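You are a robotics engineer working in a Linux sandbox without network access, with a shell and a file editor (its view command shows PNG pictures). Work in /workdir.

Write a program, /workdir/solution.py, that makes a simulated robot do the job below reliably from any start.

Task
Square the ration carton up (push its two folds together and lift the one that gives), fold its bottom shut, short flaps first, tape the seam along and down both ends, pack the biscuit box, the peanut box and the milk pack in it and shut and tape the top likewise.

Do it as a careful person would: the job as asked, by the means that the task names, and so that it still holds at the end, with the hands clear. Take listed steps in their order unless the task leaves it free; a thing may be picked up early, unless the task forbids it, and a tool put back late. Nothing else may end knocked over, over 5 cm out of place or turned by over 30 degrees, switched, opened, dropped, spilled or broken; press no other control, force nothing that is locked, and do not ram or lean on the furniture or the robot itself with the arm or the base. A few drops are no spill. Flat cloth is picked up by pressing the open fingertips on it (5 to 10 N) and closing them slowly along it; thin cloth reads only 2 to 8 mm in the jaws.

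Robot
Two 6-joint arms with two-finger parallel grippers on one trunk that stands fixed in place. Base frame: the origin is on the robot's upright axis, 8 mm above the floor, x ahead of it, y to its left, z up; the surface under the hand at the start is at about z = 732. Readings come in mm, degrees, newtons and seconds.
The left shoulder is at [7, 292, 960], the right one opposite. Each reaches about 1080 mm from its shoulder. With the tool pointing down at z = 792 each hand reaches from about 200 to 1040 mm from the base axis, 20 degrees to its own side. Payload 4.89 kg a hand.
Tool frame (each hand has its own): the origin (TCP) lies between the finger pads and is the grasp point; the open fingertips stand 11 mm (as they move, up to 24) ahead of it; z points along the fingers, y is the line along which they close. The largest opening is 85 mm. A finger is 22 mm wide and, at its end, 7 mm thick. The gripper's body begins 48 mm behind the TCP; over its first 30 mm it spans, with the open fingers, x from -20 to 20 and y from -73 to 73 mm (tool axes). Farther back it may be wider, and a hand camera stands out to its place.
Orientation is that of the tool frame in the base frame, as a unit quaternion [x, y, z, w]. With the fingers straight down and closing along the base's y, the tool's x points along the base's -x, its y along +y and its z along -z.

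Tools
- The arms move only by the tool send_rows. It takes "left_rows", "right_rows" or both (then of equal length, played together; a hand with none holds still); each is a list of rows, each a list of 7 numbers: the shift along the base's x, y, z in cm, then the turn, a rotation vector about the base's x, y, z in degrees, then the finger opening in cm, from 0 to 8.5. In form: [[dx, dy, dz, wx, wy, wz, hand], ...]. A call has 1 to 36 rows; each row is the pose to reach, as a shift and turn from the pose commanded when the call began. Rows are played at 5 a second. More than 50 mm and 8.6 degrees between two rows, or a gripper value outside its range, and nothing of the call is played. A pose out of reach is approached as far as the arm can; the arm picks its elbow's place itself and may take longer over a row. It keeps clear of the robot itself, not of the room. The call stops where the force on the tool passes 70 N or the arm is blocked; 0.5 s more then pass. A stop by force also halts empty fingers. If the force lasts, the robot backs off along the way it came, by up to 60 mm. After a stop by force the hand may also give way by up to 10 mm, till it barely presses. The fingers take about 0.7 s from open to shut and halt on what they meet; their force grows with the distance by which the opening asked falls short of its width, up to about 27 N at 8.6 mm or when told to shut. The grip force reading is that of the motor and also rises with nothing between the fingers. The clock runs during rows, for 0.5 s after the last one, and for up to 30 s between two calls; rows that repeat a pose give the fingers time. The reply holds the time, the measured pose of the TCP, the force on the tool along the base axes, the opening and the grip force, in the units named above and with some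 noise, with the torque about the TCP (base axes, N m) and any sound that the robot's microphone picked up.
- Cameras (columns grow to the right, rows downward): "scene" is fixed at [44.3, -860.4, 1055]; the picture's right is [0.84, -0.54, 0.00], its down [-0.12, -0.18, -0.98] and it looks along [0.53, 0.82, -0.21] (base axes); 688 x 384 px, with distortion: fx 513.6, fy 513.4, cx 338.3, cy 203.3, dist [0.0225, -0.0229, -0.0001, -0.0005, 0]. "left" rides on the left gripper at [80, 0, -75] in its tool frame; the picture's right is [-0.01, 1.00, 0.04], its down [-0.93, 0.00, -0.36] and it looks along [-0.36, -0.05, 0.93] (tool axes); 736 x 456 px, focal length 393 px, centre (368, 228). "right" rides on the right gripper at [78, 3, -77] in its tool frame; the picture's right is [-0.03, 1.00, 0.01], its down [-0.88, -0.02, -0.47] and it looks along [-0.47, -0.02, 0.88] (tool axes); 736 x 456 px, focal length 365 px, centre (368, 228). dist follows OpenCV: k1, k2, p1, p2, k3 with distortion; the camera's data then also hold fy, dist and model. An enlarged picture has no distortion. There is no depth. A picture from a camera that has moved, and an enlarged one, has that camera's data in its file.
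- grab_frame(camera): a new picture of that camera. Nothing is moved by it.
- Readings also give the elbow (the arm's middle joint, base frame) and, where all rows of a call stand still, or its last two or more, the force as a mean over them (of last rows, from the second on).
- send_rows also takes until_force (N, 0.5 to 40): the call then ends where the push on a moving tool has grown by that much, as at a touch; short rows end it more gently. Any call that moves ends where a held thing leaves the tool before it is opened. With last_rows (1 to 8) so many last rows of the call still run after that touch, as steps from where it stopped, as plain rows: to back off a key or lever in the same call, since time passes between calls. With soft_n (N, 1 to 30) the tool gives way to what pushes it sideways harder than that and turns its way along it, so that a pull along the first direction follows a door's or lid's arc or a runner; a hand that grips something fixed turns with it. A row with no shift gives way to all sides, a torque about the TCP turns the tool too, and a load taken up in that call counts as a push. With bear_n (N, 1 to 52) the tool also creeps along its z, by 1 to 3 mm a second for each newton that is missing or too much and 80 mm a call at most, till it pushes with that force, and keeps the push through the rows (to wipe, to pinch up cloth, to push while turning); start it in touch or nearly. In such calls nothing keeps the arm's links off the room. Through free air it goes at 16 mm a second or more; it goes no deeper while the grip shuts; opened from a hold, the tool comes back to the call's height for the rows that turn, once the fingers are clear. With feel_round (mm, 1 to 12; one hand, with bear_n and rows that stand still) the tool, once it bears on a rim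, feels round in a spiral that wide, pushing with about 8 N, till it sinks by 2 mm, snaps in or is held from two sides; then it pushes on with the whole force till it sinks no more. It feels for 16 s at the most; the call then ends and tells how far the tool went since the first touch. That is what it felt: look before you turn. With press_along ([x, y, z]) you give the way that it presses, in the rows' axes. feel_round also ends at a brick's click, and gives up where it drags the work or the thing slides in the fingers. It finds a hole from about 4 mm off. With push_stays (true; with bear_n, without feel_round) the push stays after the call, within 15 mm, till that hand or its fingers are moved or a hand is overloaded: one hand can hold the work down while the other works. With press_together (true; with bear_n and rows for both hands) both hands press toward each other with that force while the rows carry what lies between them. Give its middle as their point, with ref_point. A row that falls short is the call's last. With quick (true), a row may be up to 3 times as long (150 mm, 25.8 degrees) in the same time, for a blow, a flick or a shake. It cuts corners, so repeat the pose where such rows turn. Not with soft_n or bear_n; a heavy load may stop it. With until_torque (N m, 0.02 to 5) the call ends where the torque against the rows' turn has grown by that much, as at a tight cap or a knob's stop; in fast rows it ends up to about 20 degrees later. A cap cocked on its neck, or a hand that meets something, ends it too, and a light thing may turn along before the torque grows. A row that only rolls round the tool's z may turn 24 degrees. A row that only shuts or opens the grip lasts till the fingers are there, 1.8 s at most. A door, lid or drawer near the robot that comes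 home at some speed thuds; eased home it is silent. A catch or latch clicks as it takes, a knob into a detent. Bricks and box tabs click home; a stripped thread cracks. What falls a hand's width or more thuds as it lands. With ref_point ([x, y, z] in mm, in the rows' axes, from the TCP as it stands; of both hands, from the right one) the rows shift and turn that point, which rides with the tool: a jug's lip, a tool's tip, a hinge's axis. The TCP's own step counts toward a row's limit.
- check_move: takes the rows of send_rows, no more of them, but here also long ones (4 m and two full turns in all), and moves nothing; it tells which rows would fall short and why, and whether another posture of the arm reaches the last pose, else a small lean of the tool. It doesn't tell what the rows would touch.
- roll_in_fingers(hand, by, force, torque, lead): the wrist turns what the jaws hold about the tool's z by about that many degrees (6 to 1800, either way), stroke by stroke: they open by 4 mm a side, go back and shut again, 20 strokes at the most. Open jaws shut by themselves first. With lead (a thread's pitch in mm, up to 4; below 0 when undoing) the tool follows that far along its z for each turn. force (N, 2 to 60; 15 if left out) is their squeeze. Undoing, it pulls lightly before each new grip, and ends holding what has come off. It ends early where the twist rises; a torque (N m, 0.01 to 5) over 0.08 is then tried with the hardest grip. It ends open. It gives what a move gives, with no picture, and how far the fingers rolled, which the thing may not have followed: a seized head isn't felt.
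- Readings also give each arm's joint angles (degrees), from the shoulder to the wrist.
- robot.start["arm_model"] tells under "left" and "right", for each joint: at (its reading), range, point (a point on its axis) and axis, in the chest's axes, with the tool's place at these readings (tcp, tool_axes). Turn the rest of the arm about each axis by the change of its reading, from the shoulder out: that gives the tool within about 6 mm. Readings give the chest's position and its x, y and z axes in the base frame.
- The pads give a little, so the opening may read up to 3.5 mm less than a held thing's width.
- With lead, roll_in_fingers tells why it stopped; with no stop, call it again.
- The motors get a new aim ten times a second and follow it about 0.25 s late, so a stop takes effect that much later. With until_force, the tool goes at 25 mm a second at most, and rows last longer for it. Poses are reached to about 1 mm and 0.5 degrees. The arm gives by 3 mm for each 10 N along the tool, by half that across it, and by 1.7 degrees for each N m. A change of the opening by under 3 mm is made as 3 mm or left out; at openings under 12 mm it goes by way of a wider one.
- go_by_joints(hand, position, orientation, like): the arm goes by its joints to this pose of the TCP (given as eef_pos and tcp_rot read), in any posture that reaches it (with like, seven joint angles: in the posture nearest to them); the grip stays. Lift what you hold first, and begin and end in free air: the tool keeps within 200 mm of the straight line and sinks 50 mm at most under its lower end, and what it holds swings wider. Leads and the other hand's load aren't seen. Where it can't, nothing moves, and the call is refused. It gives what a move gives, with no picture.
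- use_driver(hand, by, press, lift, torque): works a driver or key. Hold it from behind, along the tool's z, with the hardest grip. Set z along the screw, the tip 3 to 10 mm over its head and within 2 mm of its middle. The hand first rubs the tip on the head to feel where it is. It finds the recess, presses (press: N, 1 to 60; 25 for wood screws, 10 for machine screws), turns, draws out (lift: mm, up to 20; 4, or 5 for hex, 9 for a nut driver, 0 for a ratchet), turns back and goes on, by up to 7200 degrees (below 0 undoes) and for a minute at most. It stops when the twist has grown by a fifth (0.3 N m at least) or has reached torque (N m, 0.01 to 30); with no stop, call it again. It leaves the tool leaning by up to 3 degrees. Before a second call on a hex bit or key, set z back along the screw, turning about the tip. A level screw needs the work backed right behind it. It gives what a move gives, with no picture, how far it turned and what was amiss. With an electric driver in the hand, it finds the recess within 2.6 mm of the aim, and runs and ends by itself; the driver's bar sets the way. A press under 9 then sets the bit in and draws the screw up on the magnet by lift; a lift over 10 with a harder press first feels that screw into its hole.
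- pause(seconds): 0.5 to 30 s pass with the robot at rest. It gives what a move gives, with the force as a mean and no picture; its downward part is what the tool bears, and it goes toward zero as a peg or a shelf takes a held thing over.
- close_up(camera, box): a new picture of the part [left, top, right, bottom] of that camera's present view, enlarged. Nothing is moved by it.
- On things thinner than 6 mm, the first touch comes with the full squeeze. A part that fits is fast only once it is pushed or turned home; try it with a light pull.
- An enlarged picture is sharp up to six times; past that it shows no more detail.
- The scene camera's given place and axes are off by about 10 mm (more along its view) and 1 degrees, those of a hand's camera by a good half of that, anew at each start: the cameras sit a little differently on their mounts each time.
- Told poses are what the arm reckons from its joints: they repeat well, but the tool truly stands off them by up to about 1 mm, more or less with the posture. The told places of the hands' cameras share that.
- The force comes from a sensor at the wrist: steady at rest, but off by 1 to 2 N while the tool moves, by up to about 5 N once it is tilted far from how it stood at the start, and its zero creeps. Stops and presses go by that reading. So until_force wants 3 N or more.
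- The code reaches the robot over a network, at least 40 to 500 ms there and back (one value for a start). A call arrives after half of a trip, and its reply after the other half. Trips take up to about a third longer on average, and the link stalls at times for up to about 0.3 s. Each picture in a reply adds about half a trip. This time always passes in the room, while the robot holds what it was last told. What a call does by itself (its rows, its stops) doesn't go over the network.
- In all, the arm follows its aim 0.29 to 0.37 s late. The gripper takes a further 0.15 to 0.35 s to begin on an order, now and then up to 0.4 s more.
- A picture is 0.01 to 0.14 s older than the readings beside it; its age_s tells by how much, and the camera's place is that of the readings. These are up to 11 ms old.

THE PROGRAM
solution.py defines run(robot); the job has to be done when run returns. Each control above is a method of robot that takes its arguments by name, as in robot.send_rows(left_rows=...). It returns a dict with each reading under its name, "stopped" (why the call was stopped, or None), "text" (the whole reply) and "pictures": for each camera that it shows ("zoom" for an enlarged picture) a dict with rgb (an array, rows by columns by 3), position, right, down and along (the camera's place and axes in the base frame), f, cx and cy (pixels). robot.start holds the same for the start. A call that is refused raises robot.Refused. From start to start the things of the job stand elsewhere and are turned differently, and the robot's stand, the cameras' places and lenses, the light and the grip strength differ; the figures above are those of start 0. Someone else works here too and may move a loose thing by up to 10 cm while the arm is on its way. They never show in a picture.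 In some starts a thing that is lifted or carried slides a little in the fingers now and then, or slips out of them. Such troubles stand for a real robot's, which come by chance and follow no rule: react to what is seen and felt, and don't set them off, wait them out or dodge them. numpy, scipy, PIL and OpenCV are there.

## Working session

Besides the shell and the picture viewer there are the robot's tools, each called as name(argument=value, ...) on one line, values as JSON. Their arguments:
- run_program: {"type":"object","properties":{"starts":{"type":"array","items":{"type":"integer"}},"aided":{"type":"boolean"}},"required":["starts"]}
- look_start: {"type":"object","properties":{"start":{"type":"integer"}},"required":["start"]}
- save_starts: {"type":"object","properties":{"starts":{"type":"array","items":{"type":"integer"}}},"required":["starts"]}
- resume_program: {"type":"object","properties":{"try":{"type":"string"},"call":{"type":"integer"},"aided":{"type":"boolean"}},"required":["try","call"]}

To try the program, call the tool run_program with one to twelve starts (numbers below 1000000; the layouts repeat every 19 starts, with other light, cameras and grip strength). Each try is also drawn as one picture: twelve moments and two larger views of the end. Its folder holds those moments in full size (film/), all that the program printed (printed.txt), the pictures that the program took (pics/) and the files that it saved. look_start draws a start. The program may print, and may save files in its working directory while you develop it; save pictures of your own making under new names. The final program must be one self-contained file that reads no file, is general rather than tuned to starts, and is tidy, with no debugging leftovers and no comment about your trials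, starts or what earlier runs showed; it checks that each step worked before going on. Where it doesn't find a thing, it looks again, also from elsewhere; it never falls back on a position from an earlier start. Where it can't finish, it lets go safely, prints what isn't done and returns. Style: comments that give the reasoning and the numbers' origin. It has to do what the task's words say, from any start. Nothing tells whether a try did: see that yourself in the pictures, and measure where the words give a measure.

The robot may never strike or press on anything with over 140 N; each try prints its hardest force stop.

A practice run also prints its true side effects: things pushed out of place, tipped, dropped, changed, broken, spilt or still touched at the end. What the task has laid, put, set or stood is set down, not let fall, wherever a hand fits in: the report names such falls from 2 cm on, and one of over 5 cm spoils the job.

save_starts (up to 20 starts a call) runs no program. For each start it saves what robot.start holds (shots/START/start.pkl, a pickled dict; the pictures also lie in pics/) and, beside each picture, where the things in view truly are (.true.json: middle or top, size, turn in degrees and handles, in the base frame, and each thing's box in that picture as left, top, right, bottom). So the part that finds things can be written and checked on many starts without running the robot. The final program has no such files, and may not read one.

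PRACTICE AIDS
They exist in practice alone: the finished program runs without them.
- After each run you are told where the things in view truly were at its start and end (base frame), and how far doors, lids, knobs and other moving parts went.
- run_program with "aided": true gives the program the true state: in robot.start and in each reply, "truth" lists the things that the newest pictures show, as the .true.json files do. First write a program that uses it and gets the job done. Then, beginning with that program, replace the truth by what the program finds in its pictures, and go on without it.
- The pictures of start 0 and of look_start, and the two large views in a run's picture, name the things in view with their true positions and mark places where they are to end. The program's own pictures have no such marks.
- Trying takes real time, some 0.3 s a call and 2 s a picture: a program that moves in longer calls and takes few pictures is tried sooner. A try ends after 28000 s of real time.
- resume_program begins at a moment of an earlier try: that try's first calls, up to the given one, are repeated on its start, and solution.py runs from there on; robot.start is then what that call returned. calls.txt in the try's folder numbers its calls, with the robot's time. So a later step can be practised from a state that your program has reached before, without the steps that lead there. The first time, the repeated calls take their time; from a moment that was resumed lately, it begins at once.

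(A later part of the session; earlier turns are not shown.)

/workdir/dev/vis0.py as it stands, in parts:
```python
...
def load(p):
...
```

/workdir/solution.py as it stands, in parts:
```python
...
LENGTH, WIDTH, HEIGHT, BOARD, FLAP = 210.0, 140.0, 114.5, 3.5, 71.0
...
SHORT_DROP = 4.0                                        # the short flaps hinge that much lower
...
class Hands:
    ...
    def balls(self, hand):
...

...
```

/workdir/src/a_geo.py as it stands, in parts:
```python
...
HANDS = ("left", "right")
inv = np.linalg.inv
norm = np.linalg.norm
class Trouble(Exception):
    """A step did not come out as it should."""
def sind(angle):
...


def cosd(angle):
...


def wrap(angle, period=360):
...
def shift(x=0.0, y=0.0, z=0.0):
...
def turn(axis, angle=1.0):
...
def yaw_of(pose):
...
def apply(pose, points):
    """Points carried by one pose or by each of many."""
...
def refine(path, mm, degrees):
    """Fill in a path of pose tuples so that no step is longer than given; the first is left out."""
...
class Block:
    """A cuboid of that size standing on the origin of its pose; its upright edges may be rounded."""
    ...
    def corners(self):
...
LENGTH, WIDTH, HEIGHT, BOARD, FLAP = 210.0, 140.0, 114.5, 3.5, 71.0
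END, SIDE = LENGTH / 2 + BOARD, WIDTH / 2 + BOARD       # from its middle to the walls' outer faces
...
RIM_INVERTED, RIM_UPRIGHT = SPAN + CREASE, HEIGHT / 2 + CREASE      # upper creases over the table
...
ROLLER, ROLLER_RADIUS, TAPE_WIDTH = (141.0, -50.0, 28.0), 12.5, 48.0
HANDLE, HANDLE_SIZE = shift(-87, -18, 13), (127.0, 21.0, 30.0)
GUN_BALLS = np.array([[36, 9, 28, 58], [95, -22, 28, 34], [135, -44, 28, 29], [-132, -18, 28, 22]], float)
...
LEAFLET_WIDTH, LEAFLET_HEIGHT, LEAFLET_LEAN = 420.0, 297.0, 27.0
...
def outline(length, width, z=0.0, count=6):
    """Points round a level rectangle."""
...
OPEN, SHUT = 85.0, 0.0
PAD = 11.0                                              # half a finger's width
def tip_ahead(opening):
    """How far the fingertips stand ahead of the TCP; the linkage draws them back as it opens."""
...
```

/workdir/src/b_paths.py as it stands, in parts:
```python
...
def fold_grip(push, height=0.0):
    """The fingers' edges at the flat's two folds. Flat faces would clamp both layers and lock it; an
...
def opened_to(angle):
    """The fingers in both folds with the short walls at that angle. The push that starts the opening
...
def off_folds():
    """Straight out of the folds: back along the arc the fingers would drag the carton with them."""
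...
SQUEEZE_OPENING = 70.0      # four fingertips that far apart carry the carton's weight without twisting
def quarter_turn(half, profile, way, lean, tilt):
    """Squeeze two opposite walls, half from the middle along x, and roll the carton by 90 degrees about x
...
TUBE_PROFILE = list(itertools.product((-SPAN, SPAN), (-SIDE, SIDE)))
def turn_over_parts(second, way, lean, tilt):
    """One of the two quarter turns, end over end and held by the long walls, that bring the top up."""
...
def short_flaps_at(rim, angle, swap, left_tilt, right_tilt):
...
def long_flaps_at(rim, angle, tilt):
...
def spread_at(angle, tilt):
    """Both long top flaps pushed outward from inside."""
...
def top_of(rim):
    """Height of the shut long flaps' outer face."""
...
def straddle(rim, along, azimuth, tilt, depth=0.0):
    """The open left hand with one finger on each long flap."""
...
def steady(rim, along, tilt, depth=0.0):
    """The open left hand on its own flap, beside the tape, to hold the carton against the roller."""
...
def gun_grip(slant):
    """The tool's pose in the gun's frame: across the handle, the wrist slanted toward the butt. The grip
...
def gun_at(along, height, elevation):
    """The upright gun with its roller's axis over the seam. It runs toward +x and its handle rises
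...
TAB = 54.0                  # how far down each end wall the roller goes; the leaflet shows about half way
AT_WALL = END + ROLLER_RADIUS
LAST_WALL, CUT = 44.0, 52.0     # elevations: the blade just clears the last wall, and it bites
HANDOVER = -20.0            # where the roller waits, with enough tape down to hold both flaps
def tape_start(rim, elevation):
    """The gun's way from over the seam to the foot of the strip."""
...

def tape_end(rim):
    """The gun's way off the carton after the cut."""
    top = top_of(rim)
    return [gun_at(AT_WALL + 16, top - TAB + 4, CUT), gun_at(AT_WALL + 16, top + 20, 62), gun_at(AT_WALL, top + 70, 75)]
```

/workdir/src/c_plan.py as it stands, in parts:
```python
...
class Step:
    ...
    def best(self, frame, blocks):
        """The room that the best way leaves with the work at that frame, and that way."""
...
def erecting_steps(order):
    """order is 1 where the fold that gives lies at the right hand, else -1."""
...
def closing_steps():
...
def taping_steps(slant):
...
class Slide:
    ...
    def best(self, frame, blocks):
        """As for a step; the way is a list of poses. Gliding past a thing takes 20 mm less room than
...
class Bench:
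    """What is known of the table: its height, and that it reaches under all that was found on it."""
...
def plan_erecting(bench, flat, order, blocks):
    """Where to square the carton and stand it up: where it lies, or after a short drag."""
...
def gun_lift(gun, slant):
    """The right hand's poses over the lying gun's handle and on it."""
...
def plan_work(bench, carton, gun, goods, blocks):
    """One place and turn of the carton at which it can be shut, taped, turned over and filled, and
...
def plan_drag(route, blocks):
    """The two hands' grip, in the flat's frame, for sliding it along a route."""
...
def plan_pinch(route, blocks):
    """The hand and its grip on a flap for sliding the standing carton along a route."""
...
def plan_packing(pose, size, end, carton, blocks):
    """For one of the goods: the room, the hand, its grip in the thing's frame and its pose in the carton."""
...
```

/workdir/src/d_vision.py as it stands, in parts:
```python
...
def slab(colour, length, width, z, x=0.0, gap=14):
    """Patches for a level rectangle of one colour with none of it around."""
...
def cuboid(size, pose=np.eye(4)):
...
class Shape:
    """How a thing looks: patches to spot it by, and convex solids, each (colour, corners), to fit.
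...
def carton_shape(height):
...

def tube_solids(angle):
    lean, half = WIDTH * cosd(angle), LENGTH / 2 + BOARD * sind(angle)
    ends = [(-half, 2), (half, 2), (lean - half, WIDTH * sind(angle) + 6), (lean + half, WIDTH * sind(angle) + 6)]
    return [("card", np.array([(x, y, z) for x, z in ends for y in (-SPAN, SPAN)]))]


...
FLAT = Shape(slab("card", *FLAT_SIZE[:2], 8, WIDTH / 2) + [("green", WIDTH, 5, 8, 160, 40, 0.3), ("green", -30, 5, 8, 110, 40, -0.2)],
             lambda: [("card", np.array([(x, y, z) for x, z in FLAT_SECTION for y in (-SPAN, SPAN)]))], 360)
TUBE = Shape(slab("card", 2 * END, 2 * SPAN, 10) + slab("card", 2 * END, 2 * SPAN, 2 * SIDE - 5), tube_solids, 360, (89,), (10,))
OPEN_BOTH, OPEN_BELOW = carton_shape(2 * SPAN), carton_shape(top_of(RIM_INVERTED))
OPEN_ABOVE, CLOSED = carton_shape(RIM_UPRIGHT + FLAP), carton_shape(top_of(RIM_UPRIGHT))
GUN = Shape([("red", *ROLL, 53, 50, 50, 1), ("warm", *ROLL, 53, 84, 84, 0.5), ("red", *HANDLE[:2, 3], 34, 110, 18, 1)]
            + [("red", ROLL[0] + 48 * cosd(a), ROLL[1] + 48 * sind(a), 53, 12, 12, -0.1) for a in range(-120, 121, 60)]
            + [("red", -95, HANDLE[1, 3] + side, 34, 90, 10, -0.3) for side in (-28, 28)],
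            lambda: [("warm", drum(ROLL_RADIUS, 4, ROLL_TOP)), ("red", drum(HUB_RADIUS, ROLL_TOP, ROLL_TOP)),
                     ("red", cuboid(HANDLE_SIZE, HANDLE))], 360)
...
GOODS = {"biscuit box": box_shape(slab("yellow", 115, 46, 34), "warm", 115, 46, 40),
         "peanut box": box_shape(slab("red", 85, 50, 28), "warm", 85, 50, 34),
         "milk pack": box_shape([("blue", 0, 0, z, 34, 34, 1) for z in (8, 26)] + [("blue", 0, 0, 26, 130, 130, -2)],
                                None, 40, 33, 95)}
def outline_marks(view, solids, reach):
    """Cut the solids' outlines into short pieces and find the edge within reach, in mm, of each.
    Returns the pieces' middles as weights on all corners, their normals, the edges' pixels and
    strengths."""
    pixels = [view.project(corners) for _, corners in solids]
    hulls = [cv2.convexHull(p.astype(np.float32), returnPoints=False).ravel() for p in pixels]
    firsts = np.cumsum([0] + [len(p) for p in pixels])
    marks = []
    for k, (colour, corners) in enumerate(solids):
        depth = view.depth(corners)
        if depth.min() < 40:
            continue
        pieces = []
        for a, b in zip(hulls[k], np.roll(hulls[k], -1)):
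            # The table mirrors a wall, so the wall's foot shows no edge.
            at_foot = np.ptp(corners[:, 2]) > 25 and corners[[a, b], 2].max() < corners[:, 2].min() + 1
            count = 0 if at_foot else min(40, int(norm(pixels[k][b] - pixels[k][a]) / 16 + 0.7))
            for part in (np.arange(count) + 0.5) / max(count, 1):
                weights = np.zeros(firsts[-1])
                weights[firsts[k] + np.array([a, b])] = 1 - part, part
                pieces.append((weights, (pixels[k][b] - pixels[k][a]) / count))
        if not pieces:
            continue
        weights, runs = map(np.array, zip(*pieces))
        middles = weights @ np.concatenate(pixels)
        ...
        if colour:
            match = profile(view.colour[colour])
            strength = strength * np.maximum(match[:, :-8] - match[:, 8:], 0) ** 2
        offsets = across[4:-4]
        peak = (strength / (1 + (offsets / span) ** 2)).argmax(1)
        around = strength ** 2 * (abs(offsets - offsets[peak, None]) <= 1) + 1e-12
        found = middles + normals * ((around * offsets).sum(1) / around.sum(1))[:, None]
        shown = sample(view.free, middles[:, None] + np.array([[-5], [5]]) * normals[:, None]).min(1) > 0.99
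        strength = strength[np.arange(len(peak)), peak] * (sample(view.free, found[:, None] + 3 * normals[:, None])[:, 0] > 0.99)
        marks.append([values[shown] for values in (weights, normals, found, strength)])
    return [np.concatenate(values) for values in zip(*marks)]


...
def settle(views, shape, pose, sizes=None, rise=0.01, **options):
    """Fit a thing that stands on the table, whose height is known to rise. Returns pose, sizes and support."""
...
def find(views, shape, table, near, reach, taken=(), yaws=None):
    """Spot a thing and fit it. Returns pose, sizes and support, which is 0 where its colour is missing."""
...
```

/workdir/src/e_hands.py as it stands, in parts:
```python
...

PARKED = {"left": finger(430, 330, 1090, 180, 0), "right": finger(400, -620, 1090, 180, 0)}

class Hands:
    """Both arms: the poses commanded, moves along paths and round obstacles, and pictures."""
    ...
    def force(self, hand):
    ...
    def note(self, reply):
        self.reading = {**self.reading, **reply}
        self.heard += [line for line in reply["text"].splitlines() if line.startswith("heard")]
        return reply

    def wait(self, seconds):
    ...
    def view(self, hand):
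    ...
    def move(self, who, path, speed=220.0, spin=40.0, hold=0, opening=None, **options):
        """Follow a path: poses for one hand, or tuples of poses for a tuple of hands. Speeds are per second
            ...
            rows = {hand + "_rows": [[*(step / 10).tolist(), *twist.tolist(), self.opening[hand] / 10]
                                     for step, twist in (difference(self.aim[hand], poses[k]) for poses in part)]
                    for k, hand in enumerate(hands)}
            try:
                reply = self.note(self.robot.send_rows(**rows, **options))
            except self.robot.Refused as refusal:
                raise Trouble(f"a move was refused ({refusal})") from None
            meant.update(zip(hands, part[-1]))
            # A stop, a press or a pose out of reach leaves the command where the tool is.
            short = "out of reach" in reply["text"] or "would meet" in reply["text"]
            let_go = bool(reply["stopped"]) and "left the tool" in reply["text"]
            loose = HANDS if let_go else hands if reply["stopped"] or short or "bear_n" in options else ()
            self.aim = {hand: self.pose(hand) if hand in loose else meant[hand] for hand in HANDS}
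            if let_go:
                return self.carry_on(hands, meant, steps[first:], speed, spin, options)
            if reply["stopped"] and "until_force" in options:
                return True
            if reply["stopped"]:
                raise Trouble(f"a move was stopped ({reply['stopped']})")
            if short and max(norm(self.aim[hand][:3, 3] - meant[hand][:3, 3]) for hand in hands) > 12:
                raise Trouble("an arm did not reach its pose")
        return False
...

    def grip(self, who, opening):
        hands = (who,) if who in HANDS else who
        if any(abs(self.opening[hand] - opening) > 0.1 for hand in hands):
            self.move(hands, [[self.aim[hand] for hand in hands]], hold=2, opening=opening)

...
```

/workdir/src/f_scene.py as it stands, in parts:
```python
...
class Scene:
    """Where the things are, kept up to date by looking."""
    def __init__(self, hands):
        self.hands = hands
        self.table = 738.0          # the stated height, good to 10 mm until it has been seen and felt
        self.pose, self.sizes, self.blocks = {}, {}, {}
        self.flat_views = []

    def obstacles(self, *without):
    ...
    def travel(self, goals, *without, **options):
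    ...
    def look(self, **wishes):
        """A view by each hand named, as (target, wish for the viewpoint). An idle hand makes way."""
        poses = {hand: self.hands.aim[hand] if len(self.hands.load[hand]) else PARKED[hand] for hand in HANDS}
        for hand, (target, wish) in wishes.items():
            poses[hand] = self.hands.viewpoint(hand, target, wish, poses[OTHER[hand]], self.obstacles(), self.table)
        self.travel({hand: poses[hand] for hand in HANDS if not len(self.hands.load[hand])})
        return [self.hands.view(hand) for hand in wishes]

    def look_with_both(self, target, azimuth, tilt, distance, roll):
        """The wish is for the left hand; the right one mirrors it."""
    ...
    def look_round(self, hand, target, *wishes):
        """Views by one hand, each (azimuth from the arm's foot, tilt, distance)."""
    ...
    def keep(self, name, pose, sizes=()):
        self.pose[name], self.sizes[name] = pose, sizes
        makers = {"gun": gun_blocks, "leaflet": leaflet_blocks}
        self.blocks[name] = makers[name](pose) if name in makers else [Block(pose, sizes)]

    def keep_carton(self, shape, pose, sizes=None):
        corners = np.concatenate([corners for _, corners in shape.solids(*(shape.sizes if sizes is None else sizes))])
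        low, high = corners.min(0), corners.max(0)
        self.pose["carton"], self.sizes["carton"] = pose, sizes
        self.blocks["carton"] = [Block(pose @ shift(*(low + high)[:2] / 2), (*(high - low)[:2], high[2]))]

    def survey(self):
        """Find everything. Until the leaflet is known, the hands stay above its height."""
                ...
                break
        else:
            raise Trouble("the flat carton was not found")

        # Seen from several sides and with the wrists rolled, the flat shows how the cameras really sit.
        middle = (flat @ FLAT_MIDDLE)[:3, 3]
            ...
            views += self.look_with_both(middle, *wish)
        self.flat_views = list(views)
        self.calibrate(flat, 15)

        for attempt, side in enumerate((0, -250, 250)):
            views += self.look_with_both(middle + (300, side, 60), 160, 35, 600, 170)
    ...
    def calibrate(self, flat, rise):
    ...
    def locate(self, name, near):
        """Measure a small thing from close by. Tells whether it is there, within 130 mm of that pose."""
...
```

View /workdir/dev/m.png

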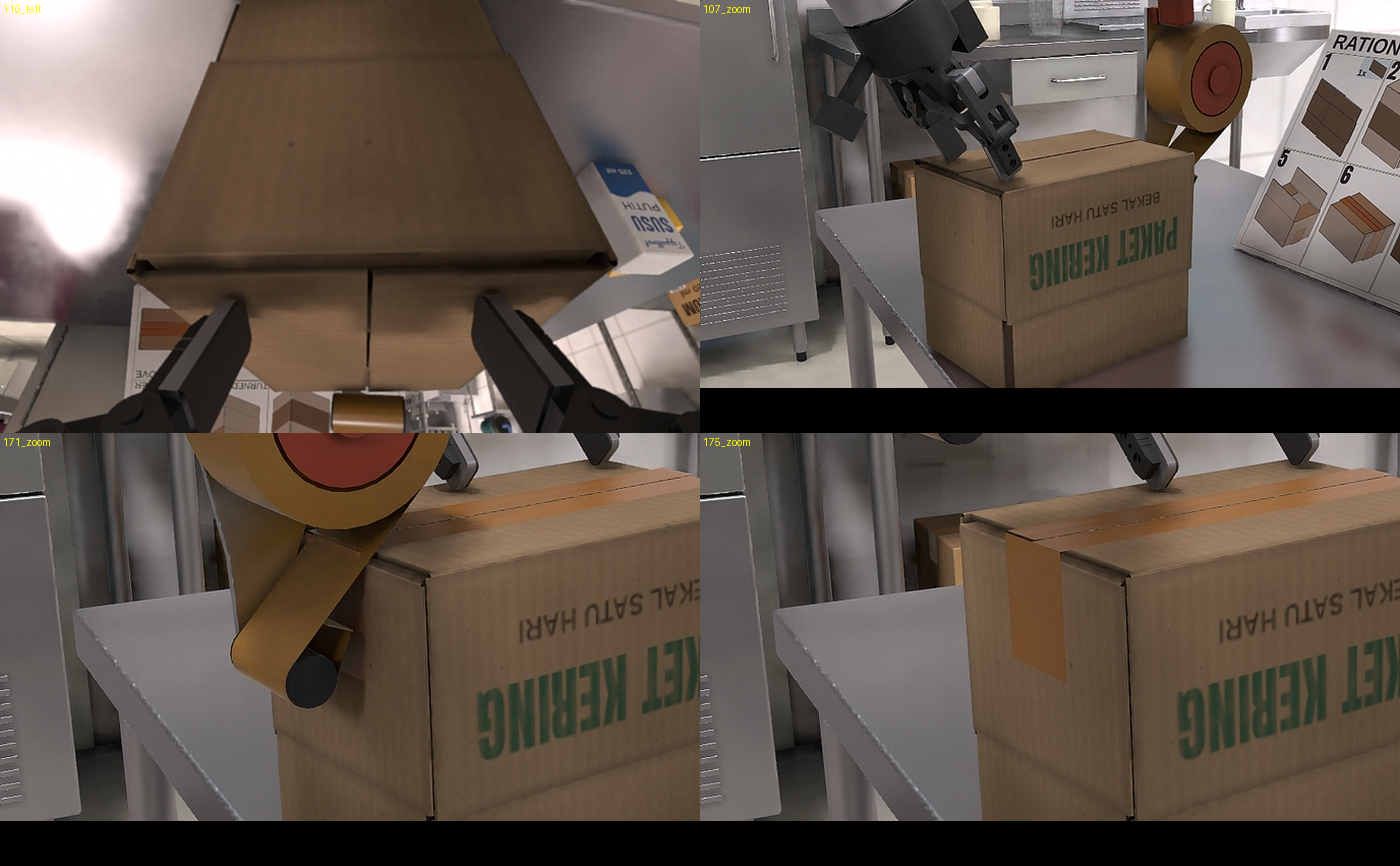

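```bash
cd /workdir && python3 - <<'EOF'
import re
p='src/e_hands.py'; s=open(p).read()
s=s.replace('''        self.heard += [line for line in reply["text"].splitlines() if line.startswith("heard")]
''','''        self.heard += reply.get("heard", "").replace(",", " ").split()
''')
s=s.replace('''            # A stop, a press or a pose out of reach leaves the command where the tool is.
''','''            # A stop or a pose out of reach leaves the command where the tool is.
''')
s=s.replace('''hands if reply["stopped"] or short or "bear_n" in options else ()
            self.aim = {hand: self.pose(hand) if hand in loose else meant[hand] for hand in HANDS}
''','''hands if reply["stopped"] or short else ()
            self.aim = {hand: self.pose(hand) if hand in loose else meant[hand] for hand in HANDS}
''')
s=s.replace('''    def grip(self, who, opening):''','''    def touch(self, hand, beyond, force=4.0):
        """Go toward a pose till the hand meets something, and tell whether it did."""
        return self.move(hand, [beyond], speed=15, spin=10, hold=1, until_force=force)

    def press(self, hand, path, force, direction, speed=40):
        """Follow a path while bearing on a surface. The command creeps along as far as the hand went and
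        the arm gave."""
        self.move(hand, path, speed, hold=5, bear_n=force, press_along=direction.tolist())
        creep = (self.pose(hand) - self.aim[hand])[:3, 3] @ direction + GIVE * force
        self.aim[hand] = shift(*creep * direction) @ self.aim[hand]

    def grip(self, who, opening):''')
s=s.replace('''PARKED = {''','''GIVE = 0.25                 # mm a newton: between the arm's stated give along the tool and across it
PARKED = {''')
open(p,'w').write(s)

p='src/f_scene.py'; s=open(p).read()
s=s.replace('''        self.pose, self.sizes, self.blocks = {}, {}, {}
        self.flat_views = []
''','''        self.pose, self.sizes, self.blocks = {}, {}, {}
        self.shapes = {"gun": GUN, **GOODS}
''')
s=s.replace('''        self.pose["carton"], self.sizes["carton"] = pose, sizes
''','''        self.shapes["carton"], self.pose["carton"], self.sizes["carton"] = shape, pose, sizes
''')
s=s.replace('''        self.flat_views = list(views)
        self.calibrate(flat, 15)
''','''        flat, _, _ = settle(views, FLAT, flat, rise=15, reaches=(30, 16, 8, 4), cameras=list(self.hands.cameras.values()))
        self.table = flat[2, 3]
        self.keep_carton(FLAT, flat)
''')
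s=re.sub(r'    def calibrate\(.*?return support\n\n','''    def set_table(self, height):
        for pose in list(self.pose.values()) + [block.pose for block in self.obstacles()]:
            pose[2, 3] += height - self.table
        self.table = height

    def bench(self):
        under = [block.corners() for name in ("carton", "gun", *GOODS) for block in self.blocks[name][:1]]
        return Bench(self.table, np.vstack(under + [apply(self.pose["leaflet"], outline(0, LEAFLET_WIDTH))]))

''',s,flags=re.S)
s=s.replace('''makers[name](pose) if name in makers else [Block(pose, sizes)]''','''makers[name](pose) if name in makers else [Block(pose.copy(), sizes)]''')
s=s.rstrip()+'''

    def locate_carton(self):
        """Measure the carton, which the last step has left about where it is known to be."""
        shape, expected, block = self.shapes["carton"], self.pose["carton"], self.blocks["carton"][0]
        views = []
        for wish in ((120, 40, 480, 120), (165, 35, 540, 165), (70, 35, 540, 70)):
            views += self.look_with_both(block.corners().mean(0), *wish)
            pose, sizes, support = settle(views, shape, expected)
            if support < 0.6:
                pose, sizes, support = find(views, shape, self.table, expected[:3, 3], 150,
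                                            yaws=yaw_of(expected) + np.arange(-60, 61, 6))
            if support > 0.6:
                return self.keep_carton(shape, pose, sizes)
        raise Trouble("the carton does not look as it should")

    def still_there(self, name, hands):
        """Whether the cameras of the hands that hover over a thing see it where it was."""
        views = [self.hands.view(hand) for hand in hands]
        pose, _, support = settle(views, self.shapes[name], self.pose[name], self.sizes[name], reaches=(8, 4))
        return True


'''
open(p,'w').write(s)
EOF
cat > src/g_job.py <<'EOF'
# -------------------------------------------------------------------------------------- the job

SET_TIME = 10.0             # a crease held for that long keeps about 60 % of its bend


class Job:
    def __init__(self, robot):
        self.hands = Hands(robot)
        self.scene = Scene(self.hands)
        self.steps = closing_steps()
        self.bench = self.order = self.slant = self.gun_grip = None

    def stages(self):
        return [("find the things", self.find_things),
                ("lay the flat carton within reach", self.lay_flat),
                ("square the carton up", self.square_up),
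                ("stand it bottom up", self.stand_up),
                ("slide it to where there is room", self.slide),
                ("fold the bottom's short flaps", lambda: self.fold_short(RIM_INVERTED)),
                ("fold the bottom's long flaps", lambda: self.fold_long(RIM_INVERTED, -20)),
                ("take the gun", self.take_gun),
                ("tape the bottom", lambda: self.tape(RIM_INVERTED, OPEN_BELOW)),
                ("return the gun", self.return_gun),
                ("turn the carton over", self.turn_over),
                ("open its top", self.spread),
                ("pack the goods", self.pack),
                ("fold the top's short flaps", lambda: self.fold_short(RIM_UPRIGHT)),
                ("fold the top's long flaps", lambda: self.fold_long(RIM_UPRIGHT, -75)),
                ("take the gun", self.take_gun),
                ("tape the top", lambda: self.tape(RIM_UPRIGHT, CLOSED)),
                ("return the gun", self.return_gun),
                ("look", self.scene.locate_carton)]

    @property
    def carton(self):
        return self.scene.pose["carton"]

    def way(self, step):
        return self.steps[step].best(self.carton, self.scene.obstacles("carton"))[1]

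    def hover(self, name, goals, opening=SHUT):
        """Bring the hands to the poses that goals() gives for a thing as it stands."""
        self.scene.travel(goals(), opening=opening)
        self.scene.still_there(name, goals())

    def hover_both(self, poses, opening=SHUT):
        self.hover("carton", lambda: dict(zip(HANDS, self.carton @ poses())), opening)

    def push_between(self):
        """How hard the hands press toward each other, but for the sensors' zero."""
        line = (self.hands.aim["right"] - self.hands.aim["left"])[:3, 3]
        return (self.hands.force("right") - self.hands.force("left")) @ line / norm(line) / 2

    # Erecting

    def find_things(self):
        self.scene.survey()
        self.bench = self.scene.bench()
        self.order = 1 if self.carton[1, 0] < 0 else -1
        self.steps.update(erecting_steps(self.order))

    def lay_flat(self):
        hands, blocks = self.hands, self.scene.obstacles("carton")
        self.scene.locate_carton()
        route = plan_erecting(self.bench, self.carton, self.order, blocks)[2]["slide"]
        if not route:
            return
        grip = plan_drag(route, blocks)
        self.hover_both(lambda: shift(z=70) @ grip)
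        hands.move(HANDS, [self.carton @ shift(z=12) @ grip], speed=120)
        for hand, pose in zip(HANDS, self.carton @ shift(z=-8) @ grip):
            if not hands.touch(hand, pose):
                raise Trouble("the flat carton was not felt")
        pressed = inv(self.carton) @ shift(z=-2.5) @ np.array([hands.aim[hand] for hand in HANDS])
        hands.move(HANDS, [self.carton @ pressed], hold=1)
        hands.move(HANDS, [pose @ pressed for pose, in refine([[pose] for pose in route], 20, 4)], speed=100, hold=1)
        hands.move(HANDS, [route[-1] @ shift(z=50) @ pressed], speed=120)
        self.scene.keep_carton(FLAT, route[-1])
        self.scene.locate_carton()

    def square_up(self):
        hands = self.hands
        aside = shift(y=self.way("square")[0])
        self.hover_both(lambda: aside @ fold_grip(-14, 70)[::self.order])

        # The fingers' edges have to meet the folds to a millimetre, so each hand feels for the table.
        hands.move(HANDS, [self.carton @ aside @ fold_grip(-14, 8)[::self.order]], speed=100, hold=1)
        felt = []
        for hand in HANDS:
            if not hands.touch(hand, shift(z=-22) @ hands.aim[hand]):
                raise Trouble("the table was not felt")
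            felt.append(apply(hands.pose(hand), [(PAD, 0, tip_ahead(SHUT))])[0, 2])
        self.scene.set_table(np.mean(felt))
        own = np.array([shift(z=height - np.mean(felt)) for height in felt])

        def go(path, **options):
            hands.move(HANDS, own @ self.carton @ aside @ np.array(path)[:, ::self.order], **options)

        go([fold_grip(-12), fold_grip(-4)], speed=50, hold=1)
        zero = self.push_between()
        go([fold_grip(9)], speed=15, hold=1)
        if self.push_between() - zero < 8:
            raise Trouble("the folds were not felt")
        go([opened_to(angle) for angle in (5, 10, 20, 30, 40)], speed=80, hold=1)
        if self.push_between() - zero > 30:
            raise Trouble("the fold did not give")
        # Bent to 135 degrees, as far as they go, the creases spring back to square.
        go([opened_to(angle) for angle in (*range(50, 131, 10), 135)], speed=80, hold=2)
        hands.wait(SET_TIME)
        go([opened_to(angle) for angle in (125, 115, 105, 95, 88)] + off_folds(), speed=80)
        self.scene.keep_carton(TUBE, self.carton)
        self.scene.locate_carton()
        if abs(self.scene.sizes["carton"][0] - 90) > 8:
            raise Trouble("the carton did not stay square")

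    def roll(self, parts):
        """One quarter turn between the two hands, from above the walls to above them again."""
        hands = self.hands
        approach, squeeze, carry, lower, leave = [self.carton @ np.array(part) for part in parts]
        hands.move(HANDS, approach, speed=120, hold=2)
        zero = self.push_between()
        line = (squeeze[0, 1] - squeeze[0, 0])[:3, 3]
        tighter = np.array([shift(*side * line / norm(line)) for side in (1.5, -1.5)])
        for _ in range(5):
            hands.move(HANDS, squeeze, speed=50, hold=2)
            if self.push_between() - zero > 10:
                break
            squeeze, carry, lower = tighter @ squeeze, tighter @ carry, tighter @ lower
        else:
            raise Trouble("the carton was not felt between the hands")
        hands.move(HANDS, carry, speed=150)
        hands.move(HANDS, lower, speed=30, hold=1)
        hands.move(HANDS, leave, speed=60)

    def stand_up(self):
        def parts():
            return [np.array(part)[:, ::self.order] for part in quarter_turn(END, TUBE_PROFILE, -1, *self.way("stand"))]

        self.hover_both(lambda: parts()[0][0], SQUEEZE_OPENING)
        self.roll(parts())
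        self.scene.keep_carton(OPEN_BOTH, self.carton)
        self.scene.locate_carton()

    def slide(self):
        hands, scene, blocks = self.hands, self.scene, self.scene.obstacles("carton")
        self.bench.height = scene.table
        goods = np.array([scene.pose[name][:3, 3] + 10 * Z for name in GOODS])
        room, _, ways, self.slant = plan_work(self.bench, self.carton, scene.pose["gun"], goods, blocks)
        if room < -25:
            raise Trouble("the tape gun or the carton is out of reach")
        self.steps.update(taping_steps(self.slant))
        route = ways["slide"]
        if route:
            hand, pinch = plan_pinch(route, blocks)
            self.hover("carton", lambda: {**PARKED, hand: self.carton @ shift(z=60) @ pinch}, 40)
            hands.move(hand, [self.carton @ pinch], speed=100)
            hands.grip(hand, SHUT)
            if not 1.5 < hands.width(hand) < 8:
                raise Trouble("the flap was not gripped")
            hands.move(hand, [pose @ pinch for pose, in refine([[pose] for pose in route], 20, 8)], speed=90, spin=30, hold=2)
            hands.grip(hand, 40)
            hands.move(hand, [route[-1] @ shift(z=60) @ pinch], speed=120)
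            scene.keep_carton(OPEN_BOTH, route[-1])
        # Its two ends are alike; from here on x is the one that points toward the robot.
        scene.keep_carton(OPEN_BOTH, self.carton @ turn(Z, 180 * (abs(wrap(yaw_of(self.carton) - 210)) > 90)))
        scene.locate_carton()

    # Folding

    def fold_short(self, rim):
        """Bent well past level, the short flaps stay down while the long ones come over them."""
        def at(angle):
            return np.array(short_flaps_at(rim, angle, *way))

        way = self.way("short")
        self.hover_both(lambda: shift(z=45) @ at(-15))
        self.hands.move(HANDS, [self.carton @ at(angle) for angle in (-15, *range(0, 131, 10))], speed=60, hold=2)
        self.hands.wait(SET_TIME)
        self.hands.move(HANDS, self.carton @ np.array([at(100), at(75), shift(z=90) @ at(75)]), speed=100)
        self.scene.locate_carton()

    def fold_long(self, rim, first):
        def at(angle):
            return np.array(long_flaps_at(rim, angle, *way))

        way = self.way("long")
        self.hover_both(lambda: shift(z=45 + FLAP * (1 - cosd(first))) @ at(first))
        self.hands.move(HANDS, [self.carton @ at(angle) for angle in range(first, 91, 5)], speed=60, hold=2)
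        self.hands.wait(SET_TIME)
        self.hands.move(HANDS, self.carton @ np.array([at(80), at(60), at(40), at(25), shift(z=50) @ at(25)]), speed=100)
        self.scene.keep_carton(flapped_shape(rim, 52), self.carton)
        self.scene.locate_carton()

    # Taping

    def take_gun(self):
        hands, scene = self.hands, self.scene
        if not scene.locate("gun", scene.pose["gun"]):
            raise Trouble("the tape gun was not found")
        self.hover("gun", lambda: {"right": gun_lift(scene.pose["gun"], self.slant)[0]}, 50)
        above, on = gun_lift(scene.pose["gun"], self.slant)
        hands.move("right", [on], speed=60, hold=1)
        hands.grip("right", SHUT)
        if abs(hands.width("right") - HANDLE_SIZE[1]) > 4:
            raise Trouble("the gun's handle was not gripped")
        self.gun_grip = gun_grip(self.slant)
        hands.load["right"] = np.c_[apply(inv(self.gun_grip), GUN_BALLS[:, :3]), GUN_BALLS[:, 3]]
        hands.view("right")
        hands.move("right", [above], speed=120)
        del scene.blocks["gun"]

    def return_gun(self):
        hands, scene = self.hands, self.scene
        on = scene.pose["gun"] @ self.gun_grip
        scene.travel({**PARKED, "right": shift(z=75) @ on})
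        hands.move("right", [shift(z=15) @ on], speed=120)
        hands.touch("right", shift(z=-10) @ on, 5)
        hands.load["right"] = np.zeros((0, 4))
        hands.grip("right", 50)
        hands.move("right", [shift(z=75) @ on], speed=120)
        scene.keep("gun", scene.pose["gun"])

    def tape(self, rim, taped):
        hands, scene, carton, top = self.hands, self.scene, self.carton, top_of(rim)
        ahead = carton[:3, 0]

        def held(guns):
            return [carton @ gun @ self.gun_grip for gun in guns]

        along, azimuth, tilt, elevation = self.way("tape start")
        start = tape_start(rim, elevation)
        scene.travel({**PARKED, "right": shift(z=30) @ held(start)[0]})
        hands.view("right")
        nose = apply(hands.pose("right") @ inv(self.gun_grip), [(70, -20, 28)])[0]
        for side in (0, -50, -100):
            scene.look(left=(nose, (yaw_of(carton) + side, 65, 280, yaw_of(carton) + side)))
        self.gun_grip = self.gun_grip @ turn(Y, -2.2)

        scene.travel({"left": carton @ straddle(rim, along, azimuth, tilt, -75)}, opening=OPEN)
        depth = 3
        for _ in range(3):
            hands.move("left", [carton @ straddle(rim, along, azimuth, tilt, depth)], speed=60, hold=2)
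            proud = apply(inv(carton) @ hands.pose("left"), [(PAD, 0, tip_ahead(OPEN))])[0, 2] - top
            if proud < 0.5 or hands.force("left")[2] > 26:
                break
            depth += min(proud, 3)

        hands.heard.clear()
        hands.move("right", held(start), speed=100, hold=1)
        hands.move("right", held([gun_at(-AT_WALL - 2, top - TAB, elevation)]), speed=30)
        hands.press("right", [hands.aim["right"]], 4, ahead)
        first, last = round_corner(rim, -1, elevation, elevation), round_corner(rim, 1, 60, LAST_WALL)
        hands.press("right", held(first[:1]), 4, ahead, 30)
        hands.move("right", held(first), speed=25)
        hands.press("right", held([gun_at(HANDOVER, top + ROLLING, elevation)]), 5, -Z)

        hands.move("left", [carton @ straddle(rim, along, azimuth, tilt, -50)], speed=60)
        scene.keep_carton(taped, carton)
        scene.travel({"left": PARKED["left"]})
        hands.press("right", held([gun_at(END - 10, top + ROLLING, 60)]), 5, -Z)
        along, tilt = self.way("tape end")
        scene.travel({"left": carton @ steady(rim, along, tilt, -30)})
        hands.move("left", [carton @ steady(rim, along, tilt, -5)], speed=80)
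        hands.move("left", [carton @ steady(rim, along, tilt, 8)], speed=25)
        hands.move("right", held(last), speed=25)
        hands.press("right", held([gun_at(END + ROLLING, top - TAB, LAST_WALL)]), 4, -ahead, 25)
        hands.move("right", held([gun_at(END + ROLLING + 1, top - TAB, CUT)]), speed=50, hold=2)
        hands.move("right", held(tape_end(rim)), speed=100)
        hands.move("left", [carton @ steady(rim, along, tilt, -40)], speed=60)
        print(hands.heard)

    # Packing

    def turn_over(self):
        self.scene.locate_carton()
        self.scene.look_round("left", apply(self.carton, [(-END, 0, RIM_INVERTED - 30)])[0], (150, 45, 280))
        way = self.way("over")
        self.hover_both(lambda: turn_over_parts(0, *way)[0][0], SQUEEZE_OPENING)
        for second in (0, 1):
            self.roll(turn_over_parts(second, *way))
        self.scene.keep_carton(flapped_shape(RIM_UPRIGHT, 0), self.carton)
        self.scene.locate_carton()

    def spread(self):
        """Bend the long flaps outward, to make room for the gripper and its camera."""
        def at(angle):
            return np.array(spread_at(angle, *way))

        way = self.way("spread")
        self.hover_both(lambda: shift(z=50) @ at(-25))
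        self.hands.move(HANDS, [self.carton @ at(angle) for angle in (-25, *range(0, 91, 10))], speed=60, hold=2)
        self.hands.wait(SET_TIME)
        self.hands.move(HANDS, self.carton @ np.array([at(70), at(50), at(30), shift(z=60) @ at(30)]), speed=100)
        self.scene.keep_carton(flapped_shape(RIM_UPRIGHT, -50), self.carton)
        self.scene.locate_carton()

    def pack(self):
        hands, scene = self.hands, self.scene
        for name, end in zip(GOODS, (1, -1, 0)):
            if not scene.locate(name, scene.pose[name]):
                raise Trouble(f"the {name} was not found")
            size = scene.sizes[name]
            room, hand, grip, placing = plan_packing(scene.pose[name], size, end, self.carton, scene.obstacles(name))
            width = abs(grip[:2, 1]) @ size[:2]
            self.hover(name, lambda: {**PARKED, hand: shift(z=100) @ scene.pose[name] @ grip}, width + 16)
            hands.move(hand, [scene.pose[name] @ grip], speed=80, hold=1)
            hands.grip(hand, width - 7)
            del scene.blocks[name]
            hands.load[hand] = np.c_[apply(inv(grip), [(x * size[0] / 3, 0, 25) for x in (-1, 0, 1)]), [32] * 3]
            hands.move(hand, [shift(z=130) @ hands.aim[hand]], speed=120)
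            placing = self.carton @ placing
            scene.travel({hand: shift(z=215) @ placing})
            hands.view(hand)
            hands.move(hand, [shift(z=22) @ placing], speed=80, hold=1)
            hands.touch(hand, shift(z=-15) @ placing)
            hands.load[hand] = np.zeros((0, 4))
            hands.grip(hand, width + 16)
            hands.move(hand, [shift(z=215) @ placing], speed=100)
            hands.view(hand)
        scene.locate_carton()


def run(robot):
    job = Job(robot)
    stages = job.stages()
    for number, (_, stage) in enumerate(stages):
        try:
            stage()
        except Trouble as trouble:
            print(f"Stopped because {trouble}. Not done:", "; ".join(name for name, _ in stages[number:]))
            return
    job.scene.travel(PARKED)
EOF
python3 - <<'EOF'
p='/workdir/src/b_paths.py'; s=open(p).read()
s=s.replace('''def tape_end(rim):''','''def round_corner(rim, end, first, last):
    """The gun's way over the far (-1) or the near (1) top edge, from one elevation to another."""
    return [gun_at(end * END + ROLLING * sind(angle), top_of(rim) + ROLLING * cosd(angle), elevation)
            for angle, elevation in np.linspace((45 * end - 45, first), (45 * end + 45, last), 7)]


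def tape_end(rim):''')
s=s.replace('''LAST_WALL, CUT =''','''ROLLING = ROLLER_RADIUS - 3.5   # with its axis sent that near to the card, the roller bears with about 4 N
LAST_WALL, CUT =''')
open(p,'w').write(s)
p='/workdir/src/d_vision.py'; s=open(p).read()
s=s.replace('''def tube_solids(angle):''','''def flapped_shape(rim, angle):
    """The standing carton with its long flaps at about that angle, inward from upright."""
    def solids(*angles):
        edges = [(x * (LENGTH / 2 - 1), side * (SIDE - FLAP * sind(a)), rim + FLAP * cosd(a))
                 for side, a in zip((1, -1), angles) for x in (1, -1)]
        walls = cuboid((2 * END, 2 * SIDE, rim))
        return [("card", walls), ("card", np.vstack([walls[1::2], edges]))]

    return Shape(carton_shape(rim).patches, solids, 180, (angle, angle), (15, 15))


def tube_solids(angle):''')
s=s.replace('''OPEN_ABOVE, CLOSED = carton_shape(RIM_UPRIGHT + FLAP), carton_shape(top_of(RIM_UPRIGHT))''','''CLOSED = carton_shape(top_of(RIM_UPRIGHT))''')
open(p,'w').write(s)
EOF
```

```text
(no output)
```

```bash
cd /workdir && python3 - <<'EOF'
import re
p='src/d_vision.py'; s=open(p).read()
s=re.sub(r'def carton_shape\(height\):.*?def tube_solids','''def carton_shape(rim, short, long):
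    """The standing carton, its upper flaps at about those angles inward from upright."""
    def solids(*angles):
        parts = [cuboid((2 * END, 2 * SIDE, rim))]
        for azimuth, angle in zip((0, 180, 90, 270), angles):
            out, half, crease = (SIDE, LENGTH / 2, rim) if azimuth % 180 else (END, WIDTH / 2, rim - SHORT_DROP)
            parts.append(cuboid((BOARD, 2 * half, FLAP), turn(Z, azimuth) @ shift(out - BOARD / 2, 0, crease) @ turn(Y, -angle)))
        return [("card", corners) for corners in parts]

    return Shape(slab("card", 2 * END, 2 * SIDE, 15) + slab("card", 2 * END, 2 * SIDE, rim), solids, 180,
                 (short, short, long, long), (6, 6, 10, 10))


def tube_solids''',s,flags=re.S)
s=re.sub(r'OPEN_BOTH, OPEN_BELOW = .*\nCLOSED = .*\n','',s)
s=s.replace('''            at_foot = np.ptp(corners[:, 2]) > 25 and corners[[a, b], 2].max() < corners[:, 2].min() + 1
''','''            at_foot = np.ptp(corners[:, 2]) > 25 and corners[[a, b], 2].max() < lowest + 1
''')
s=s.replace('''    firsts = np.cumsum([0] + [len(p) for p in pixels])
''','''    firsts, lowest = np.cumsum([0] + [len(p) for p in pixels]), min(corners[:, 2].min() for _, corners in solids)
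''')
s=s.replace('''        strength = strength[np.arange(len(peak)), peak] *''','''        for other, (its_colour, _) in enumerate(solids):    # no edge shows against a part of the same colour
            if colour and its_colour == colour and other != k:
                hull = pixels[other][hulls[other]].astype(np.float32)
                shown &= [cv2.pointPolygonTest(hull, tuple(point), True) < -1 for point in middles + 3 * normals]
        strength = strength[np.arange(len(peak)), peak] *''')
open(p,'w').write(s)
p='src/g_job.py'; s=open(p).read()
s=s.replace('self.tape(RIM_INVERTED, OPEN_BELOW)','self.tape(RIM_INVERTED)').replace('self.tape(RIM_UPRIGHT, CLOSED)','self.tape(RIM_UPRIGHT)')
s=s.replace('def tape(self, rim, taped)','def tape(self, rim)').replace('keep_carton(taped,','keep_carton(carton_shape(rim, 90, 90),')
s=s.replace('self.scene.keep_carton(OPEN_BOTH,','self.scene.keep_carton(carton_shape(RIM_INVERTED, 0, 0),').replace('keep_carton(OPEN_BOTH,','keep_carton(scene.shapes["carton"],')
s=s.replace('flapped_shape(rim, 52)','carton_shape(rim, 90, 52)').replace('flapped_shape(RIM_UPRIGHT, 0)','carton_shape(RIM_UPRIGHT, 0, 0)').replace('flapped_shape(RIM_UPRIGHT, -50)','carton_shape(RIM_UPRIGHT, 0, -52)')
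s=s.replace('''@ at(75)]), speed=100)
''','''@ at(75)]), speed=100)
        self.scene.keep_carton(carton_shape(rim, 82, self.scene.shapes["carton"].sizes[2]), self.carton)
''')
open(p,'w').write(s)
p='src/f_scene.py'; s=open(p).read()
s=s.replace('''if not len(self.hands.load[hand])})''','''if not len(self.hands.load[hand])}, opening=SHUT)''')
open(p,'w').write(s)
EOF
cat > dev/tail.py <<'EOF'


# ---- dev only: record views, trace calls, save the state at each stage
import pickle as _pk, time as _time, traceback as _tb, inspect as _ins, io as _io, base64 as _b64
_D={'views':[],'n':0,'truth':[],'T':{},'fits':[]}; _STATE=None; _STOP=999
def _P(p): return '(%.1f %.1f %.1f %.1f)'%(*p[:3,3],yaw_of(p))
def _wrap(owner,name,after):
    old=owner[name] if isinstance(owner,dict) else getattr(owner,name)
    def new(*a,**k):
        r=old(*a,**k); after(r,*a,**k); return r
    if isinstance(owner,dict): owner[name]=new
    else: setattr(owner,name,new)
def _tag():
    return '/'.join([f.function for f in _ins.stack(0) if f.function not in('new','_tag','_view','_note','look','look_round','look_with_both','view','run','_run','<module>','note','move','<lambda>','<listcomp>','go','hover_both','_fit')][:3]).replace('travel/travel','T')
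def _angles(T):
    T={t['name'].replace('ration carton ',''):t for t in T}; g=lambda n:'%d'%T[n]['now'] if n in T and 'now' in T[n] else '-'; c=T.get('ration carton')
    return 'W'+g('right wall')+' B '+' '.join(g(x+' bottom flap') for x in('left','right','front','back'))+' T '+' '.join(g(x+' top flap') for x in('left','right','front','back'))+(' C%s y%s t%s'%([int(x) for x in c['centre']],c['yaw'],c['tilt']) if c else '')+(' M%s'%((np.array(T['left wall']['centre'])+T['right wall']['centre'])/2) if 'left wall' in T and 'right wall' in T else '')
def _note(r,s,reply):
    _D['n']+=1
    if reply.get('truth') and reply.get('pictures'):
        _D['truth'].append((_D['n'],reply['truth'])); a=_angles(reply['truth'])
        if a!=_D.get('a') and a.count('-')<14: _LOG.write('%d = %s\n'%(_D['n'],a)); _D['a']=a
    x=[l for l in reply['text'].split('\n') if l.startswith('stopped') or 'out of reach' in l or 'would meet' in l]
    if 'left_eef_pos' in reply:
        F=lambda h:'(%.1f %.1f %.1f)'%tuple(s.force(h))
        _LOG.write('%d t%.0f %s L%s R%s w %.1f %.1f %s %s\n'%(_D['n'],reply['clock'],_tag(),F('left'),F('right'),s.width('left'),s.width('right'),reply.get('heard',''),[l[:110] for l in x] or ''))
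def _view(v,s,hand): v.n=_D['n']; _D['views'].append(dict(n=_D['n'],hand=hand,tag=_tag(),balls=np.vstack([s.balls(h) for h in HANDS]),poses={h:s.pose(h) for h in HANDS},known=dict(_D['job'].scene.pose)))
def _say(*a): _LOG.write('%d # %s\n'%(_D['n'],' '.join(map(str,a))))
def _fit(r,views,shape,pose,*a,**k):
    if 'find' in _tag().split('/') or 'genexpr' in _tag(): return
    _say('fit',_tag(),_P(r[0]),np.round(r[1],1),'%.2f'%r[2],'from',_P(pose) if np.ndim(pose) else '')
    _D['fits'].append(dict(n=_D['n'],tag=_tag(),views=[v.n for v in views],solids=[(c,apply(r[0],q)) for c,q in shape.solids(*r[1])],pose=r[0],sizes=r[1],support=r[2],start=pose))
_wrap(Hands,'note',_note); _wrap(Hands,'view',_view); _wrap(globals(),'settle',_fit); _wrap(globals(),'find',_fit)
_wrap(globals(),'spot',lambda r,*a,**k:_say('spot',_tag(),_P(r[0]),'%.2f'%r[1]))
_wrap(Job,'way',lambda r,s,n:_say('way',n,r,'%.0f'%s.steps[n].best(s.carton,s.scene.obstacles('carton'))[0]))
_wrap(globals(),'plan_erecting',lambda r,*a:_say('plan A %.0f'%r[0],_P(r[1])))
_wrap(globals(),'plan_work',lambda r,*a:_say('plan B %.0f'%r[0],_P(r[1]),r[3]))
_wrap(globals(),'plan_packing',lambda r,*a:_say('plan pick %.0f'%r[0],r[1]))
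_wrap(Scene,'set_table',lambda r,s,h:_say('table %.1f'%h))
_cs=carton_shape
def carton_shape(*a):
    s=_cs(*a); s.args=a; return s
class _Save(_pk.Pickler):
    def persistent_id(s,o):
        if o is _D['job'].hands.robot: return ('robot',)
        if isinstance(o,Shape) and hasattr(o,'args'): return ('shape',tuple(map(float,o.args)))
        if isinstance(o,(type,Shape)):
            for k,v in {**globals(),**GOODS}.items():
                if v is o and k!='Rotation': return ('name',k)
class _Load(_pk.Unpickler):
    def persistent_load(s,p): return s.robot if p[0]=='robot' else carton_shape(*p[1]) if p[0]=='shape' else {**globals(),**GOODS}[p[1]]
def _steps(job):
    job.steps={**closing_steps(),**(erecting_steps(job.order) if job.order else {}),**(taping_steps(job.slant) if job.slant is not None else {})}
_stages=Job.stages; _init=Job.__init__
def _new_init(job,robot):
    _init(job,robot); _D['job']=job; _D['first']=0
    if _STATE:
        u=_Load(_io.BytesIO(_b64.b64decode(_STATE))); u.robot=robot; _D['first'],_D['n'],d=u.load()
        for k in('hands','scene'): d[k].__dict__={**getattr(job,k).__dict__,**d[k].__dict__}
        job.__dict__.update(d); _steps(job); job.hands.reading={**job.hands.reading,**robot.start}
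def _new_stages(job):
    def wrapped(k,name,f):
        def new():
            job.hands.reading={a:b for a,b in job.hands.reading.items() if a not in('pictures','truth','arm_model','text')}
            _Save(open('state%02d.pkl'%k,'wb')).dump((k,_D['n'],{a:b for a,b in job.__dict__.items() if a!='steps'}))
            _say('STAGE',k,name)
            if k>=_STOP: raise KeyboardInterrupt
            f()
        return name,new
    return [wrapped(k,*s) for k,s in enumerate(_stages(job))][_D['first']:]
Job.__init__=_new_init; Job.stages=_new_stages
_run=run
def run(robot):
    global _LOG
    _LOG=open('log.txt','w',buffering=1); t=_time.time()
    try: _run(robot)
    except KeyboardInterrupt: pass
    except Exception: _tb.print_exc()
    job=_D.pop('job'); h,s=job.hands,job.scene
    _D.update(casts={k:c.casts for k,c in h.cameras.items()},error={k:c.error for k,c in h.cameras.items()},pose=s.pose,sizes=s.sizes)
    _pk.dump(_D,open('views.pkl','wb')); print('real',round(_time.time()-t))
EOF
cat > dev/mk.sh <<'EOF'
#!/bin/bash
# mk.sh [stop]              -> solution.py with the dev tail (stops before that stage)
# mk.sh resume RUN STAGE [stop] -> the same, beginning from a saved state; prints the call number
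# mk.sh final               -> the plain program
cd /workdir; cat src/*.py > solution.py
if [ "$1" != final ]; then
  cat dev/tail.py >> solution.py
  if [ "$1" = resume ]; then
    echo "_STATE='$(base64 -w0 runs/$2/state$(printf %02d $3).pkl)'" >> solution.py; grep "STAGE $3 " runs/$2/log.txt; shift 3
  fi
  [ -n "$1" ] && echo "_STOP=$1" >> solution.py
  [ -n "$2" ] && cat "$2" >> solution.py
fi
python3 -c "exec(open('solution.py').read())"
EOF
dev/mk.sh
```

```text
(no output)
```

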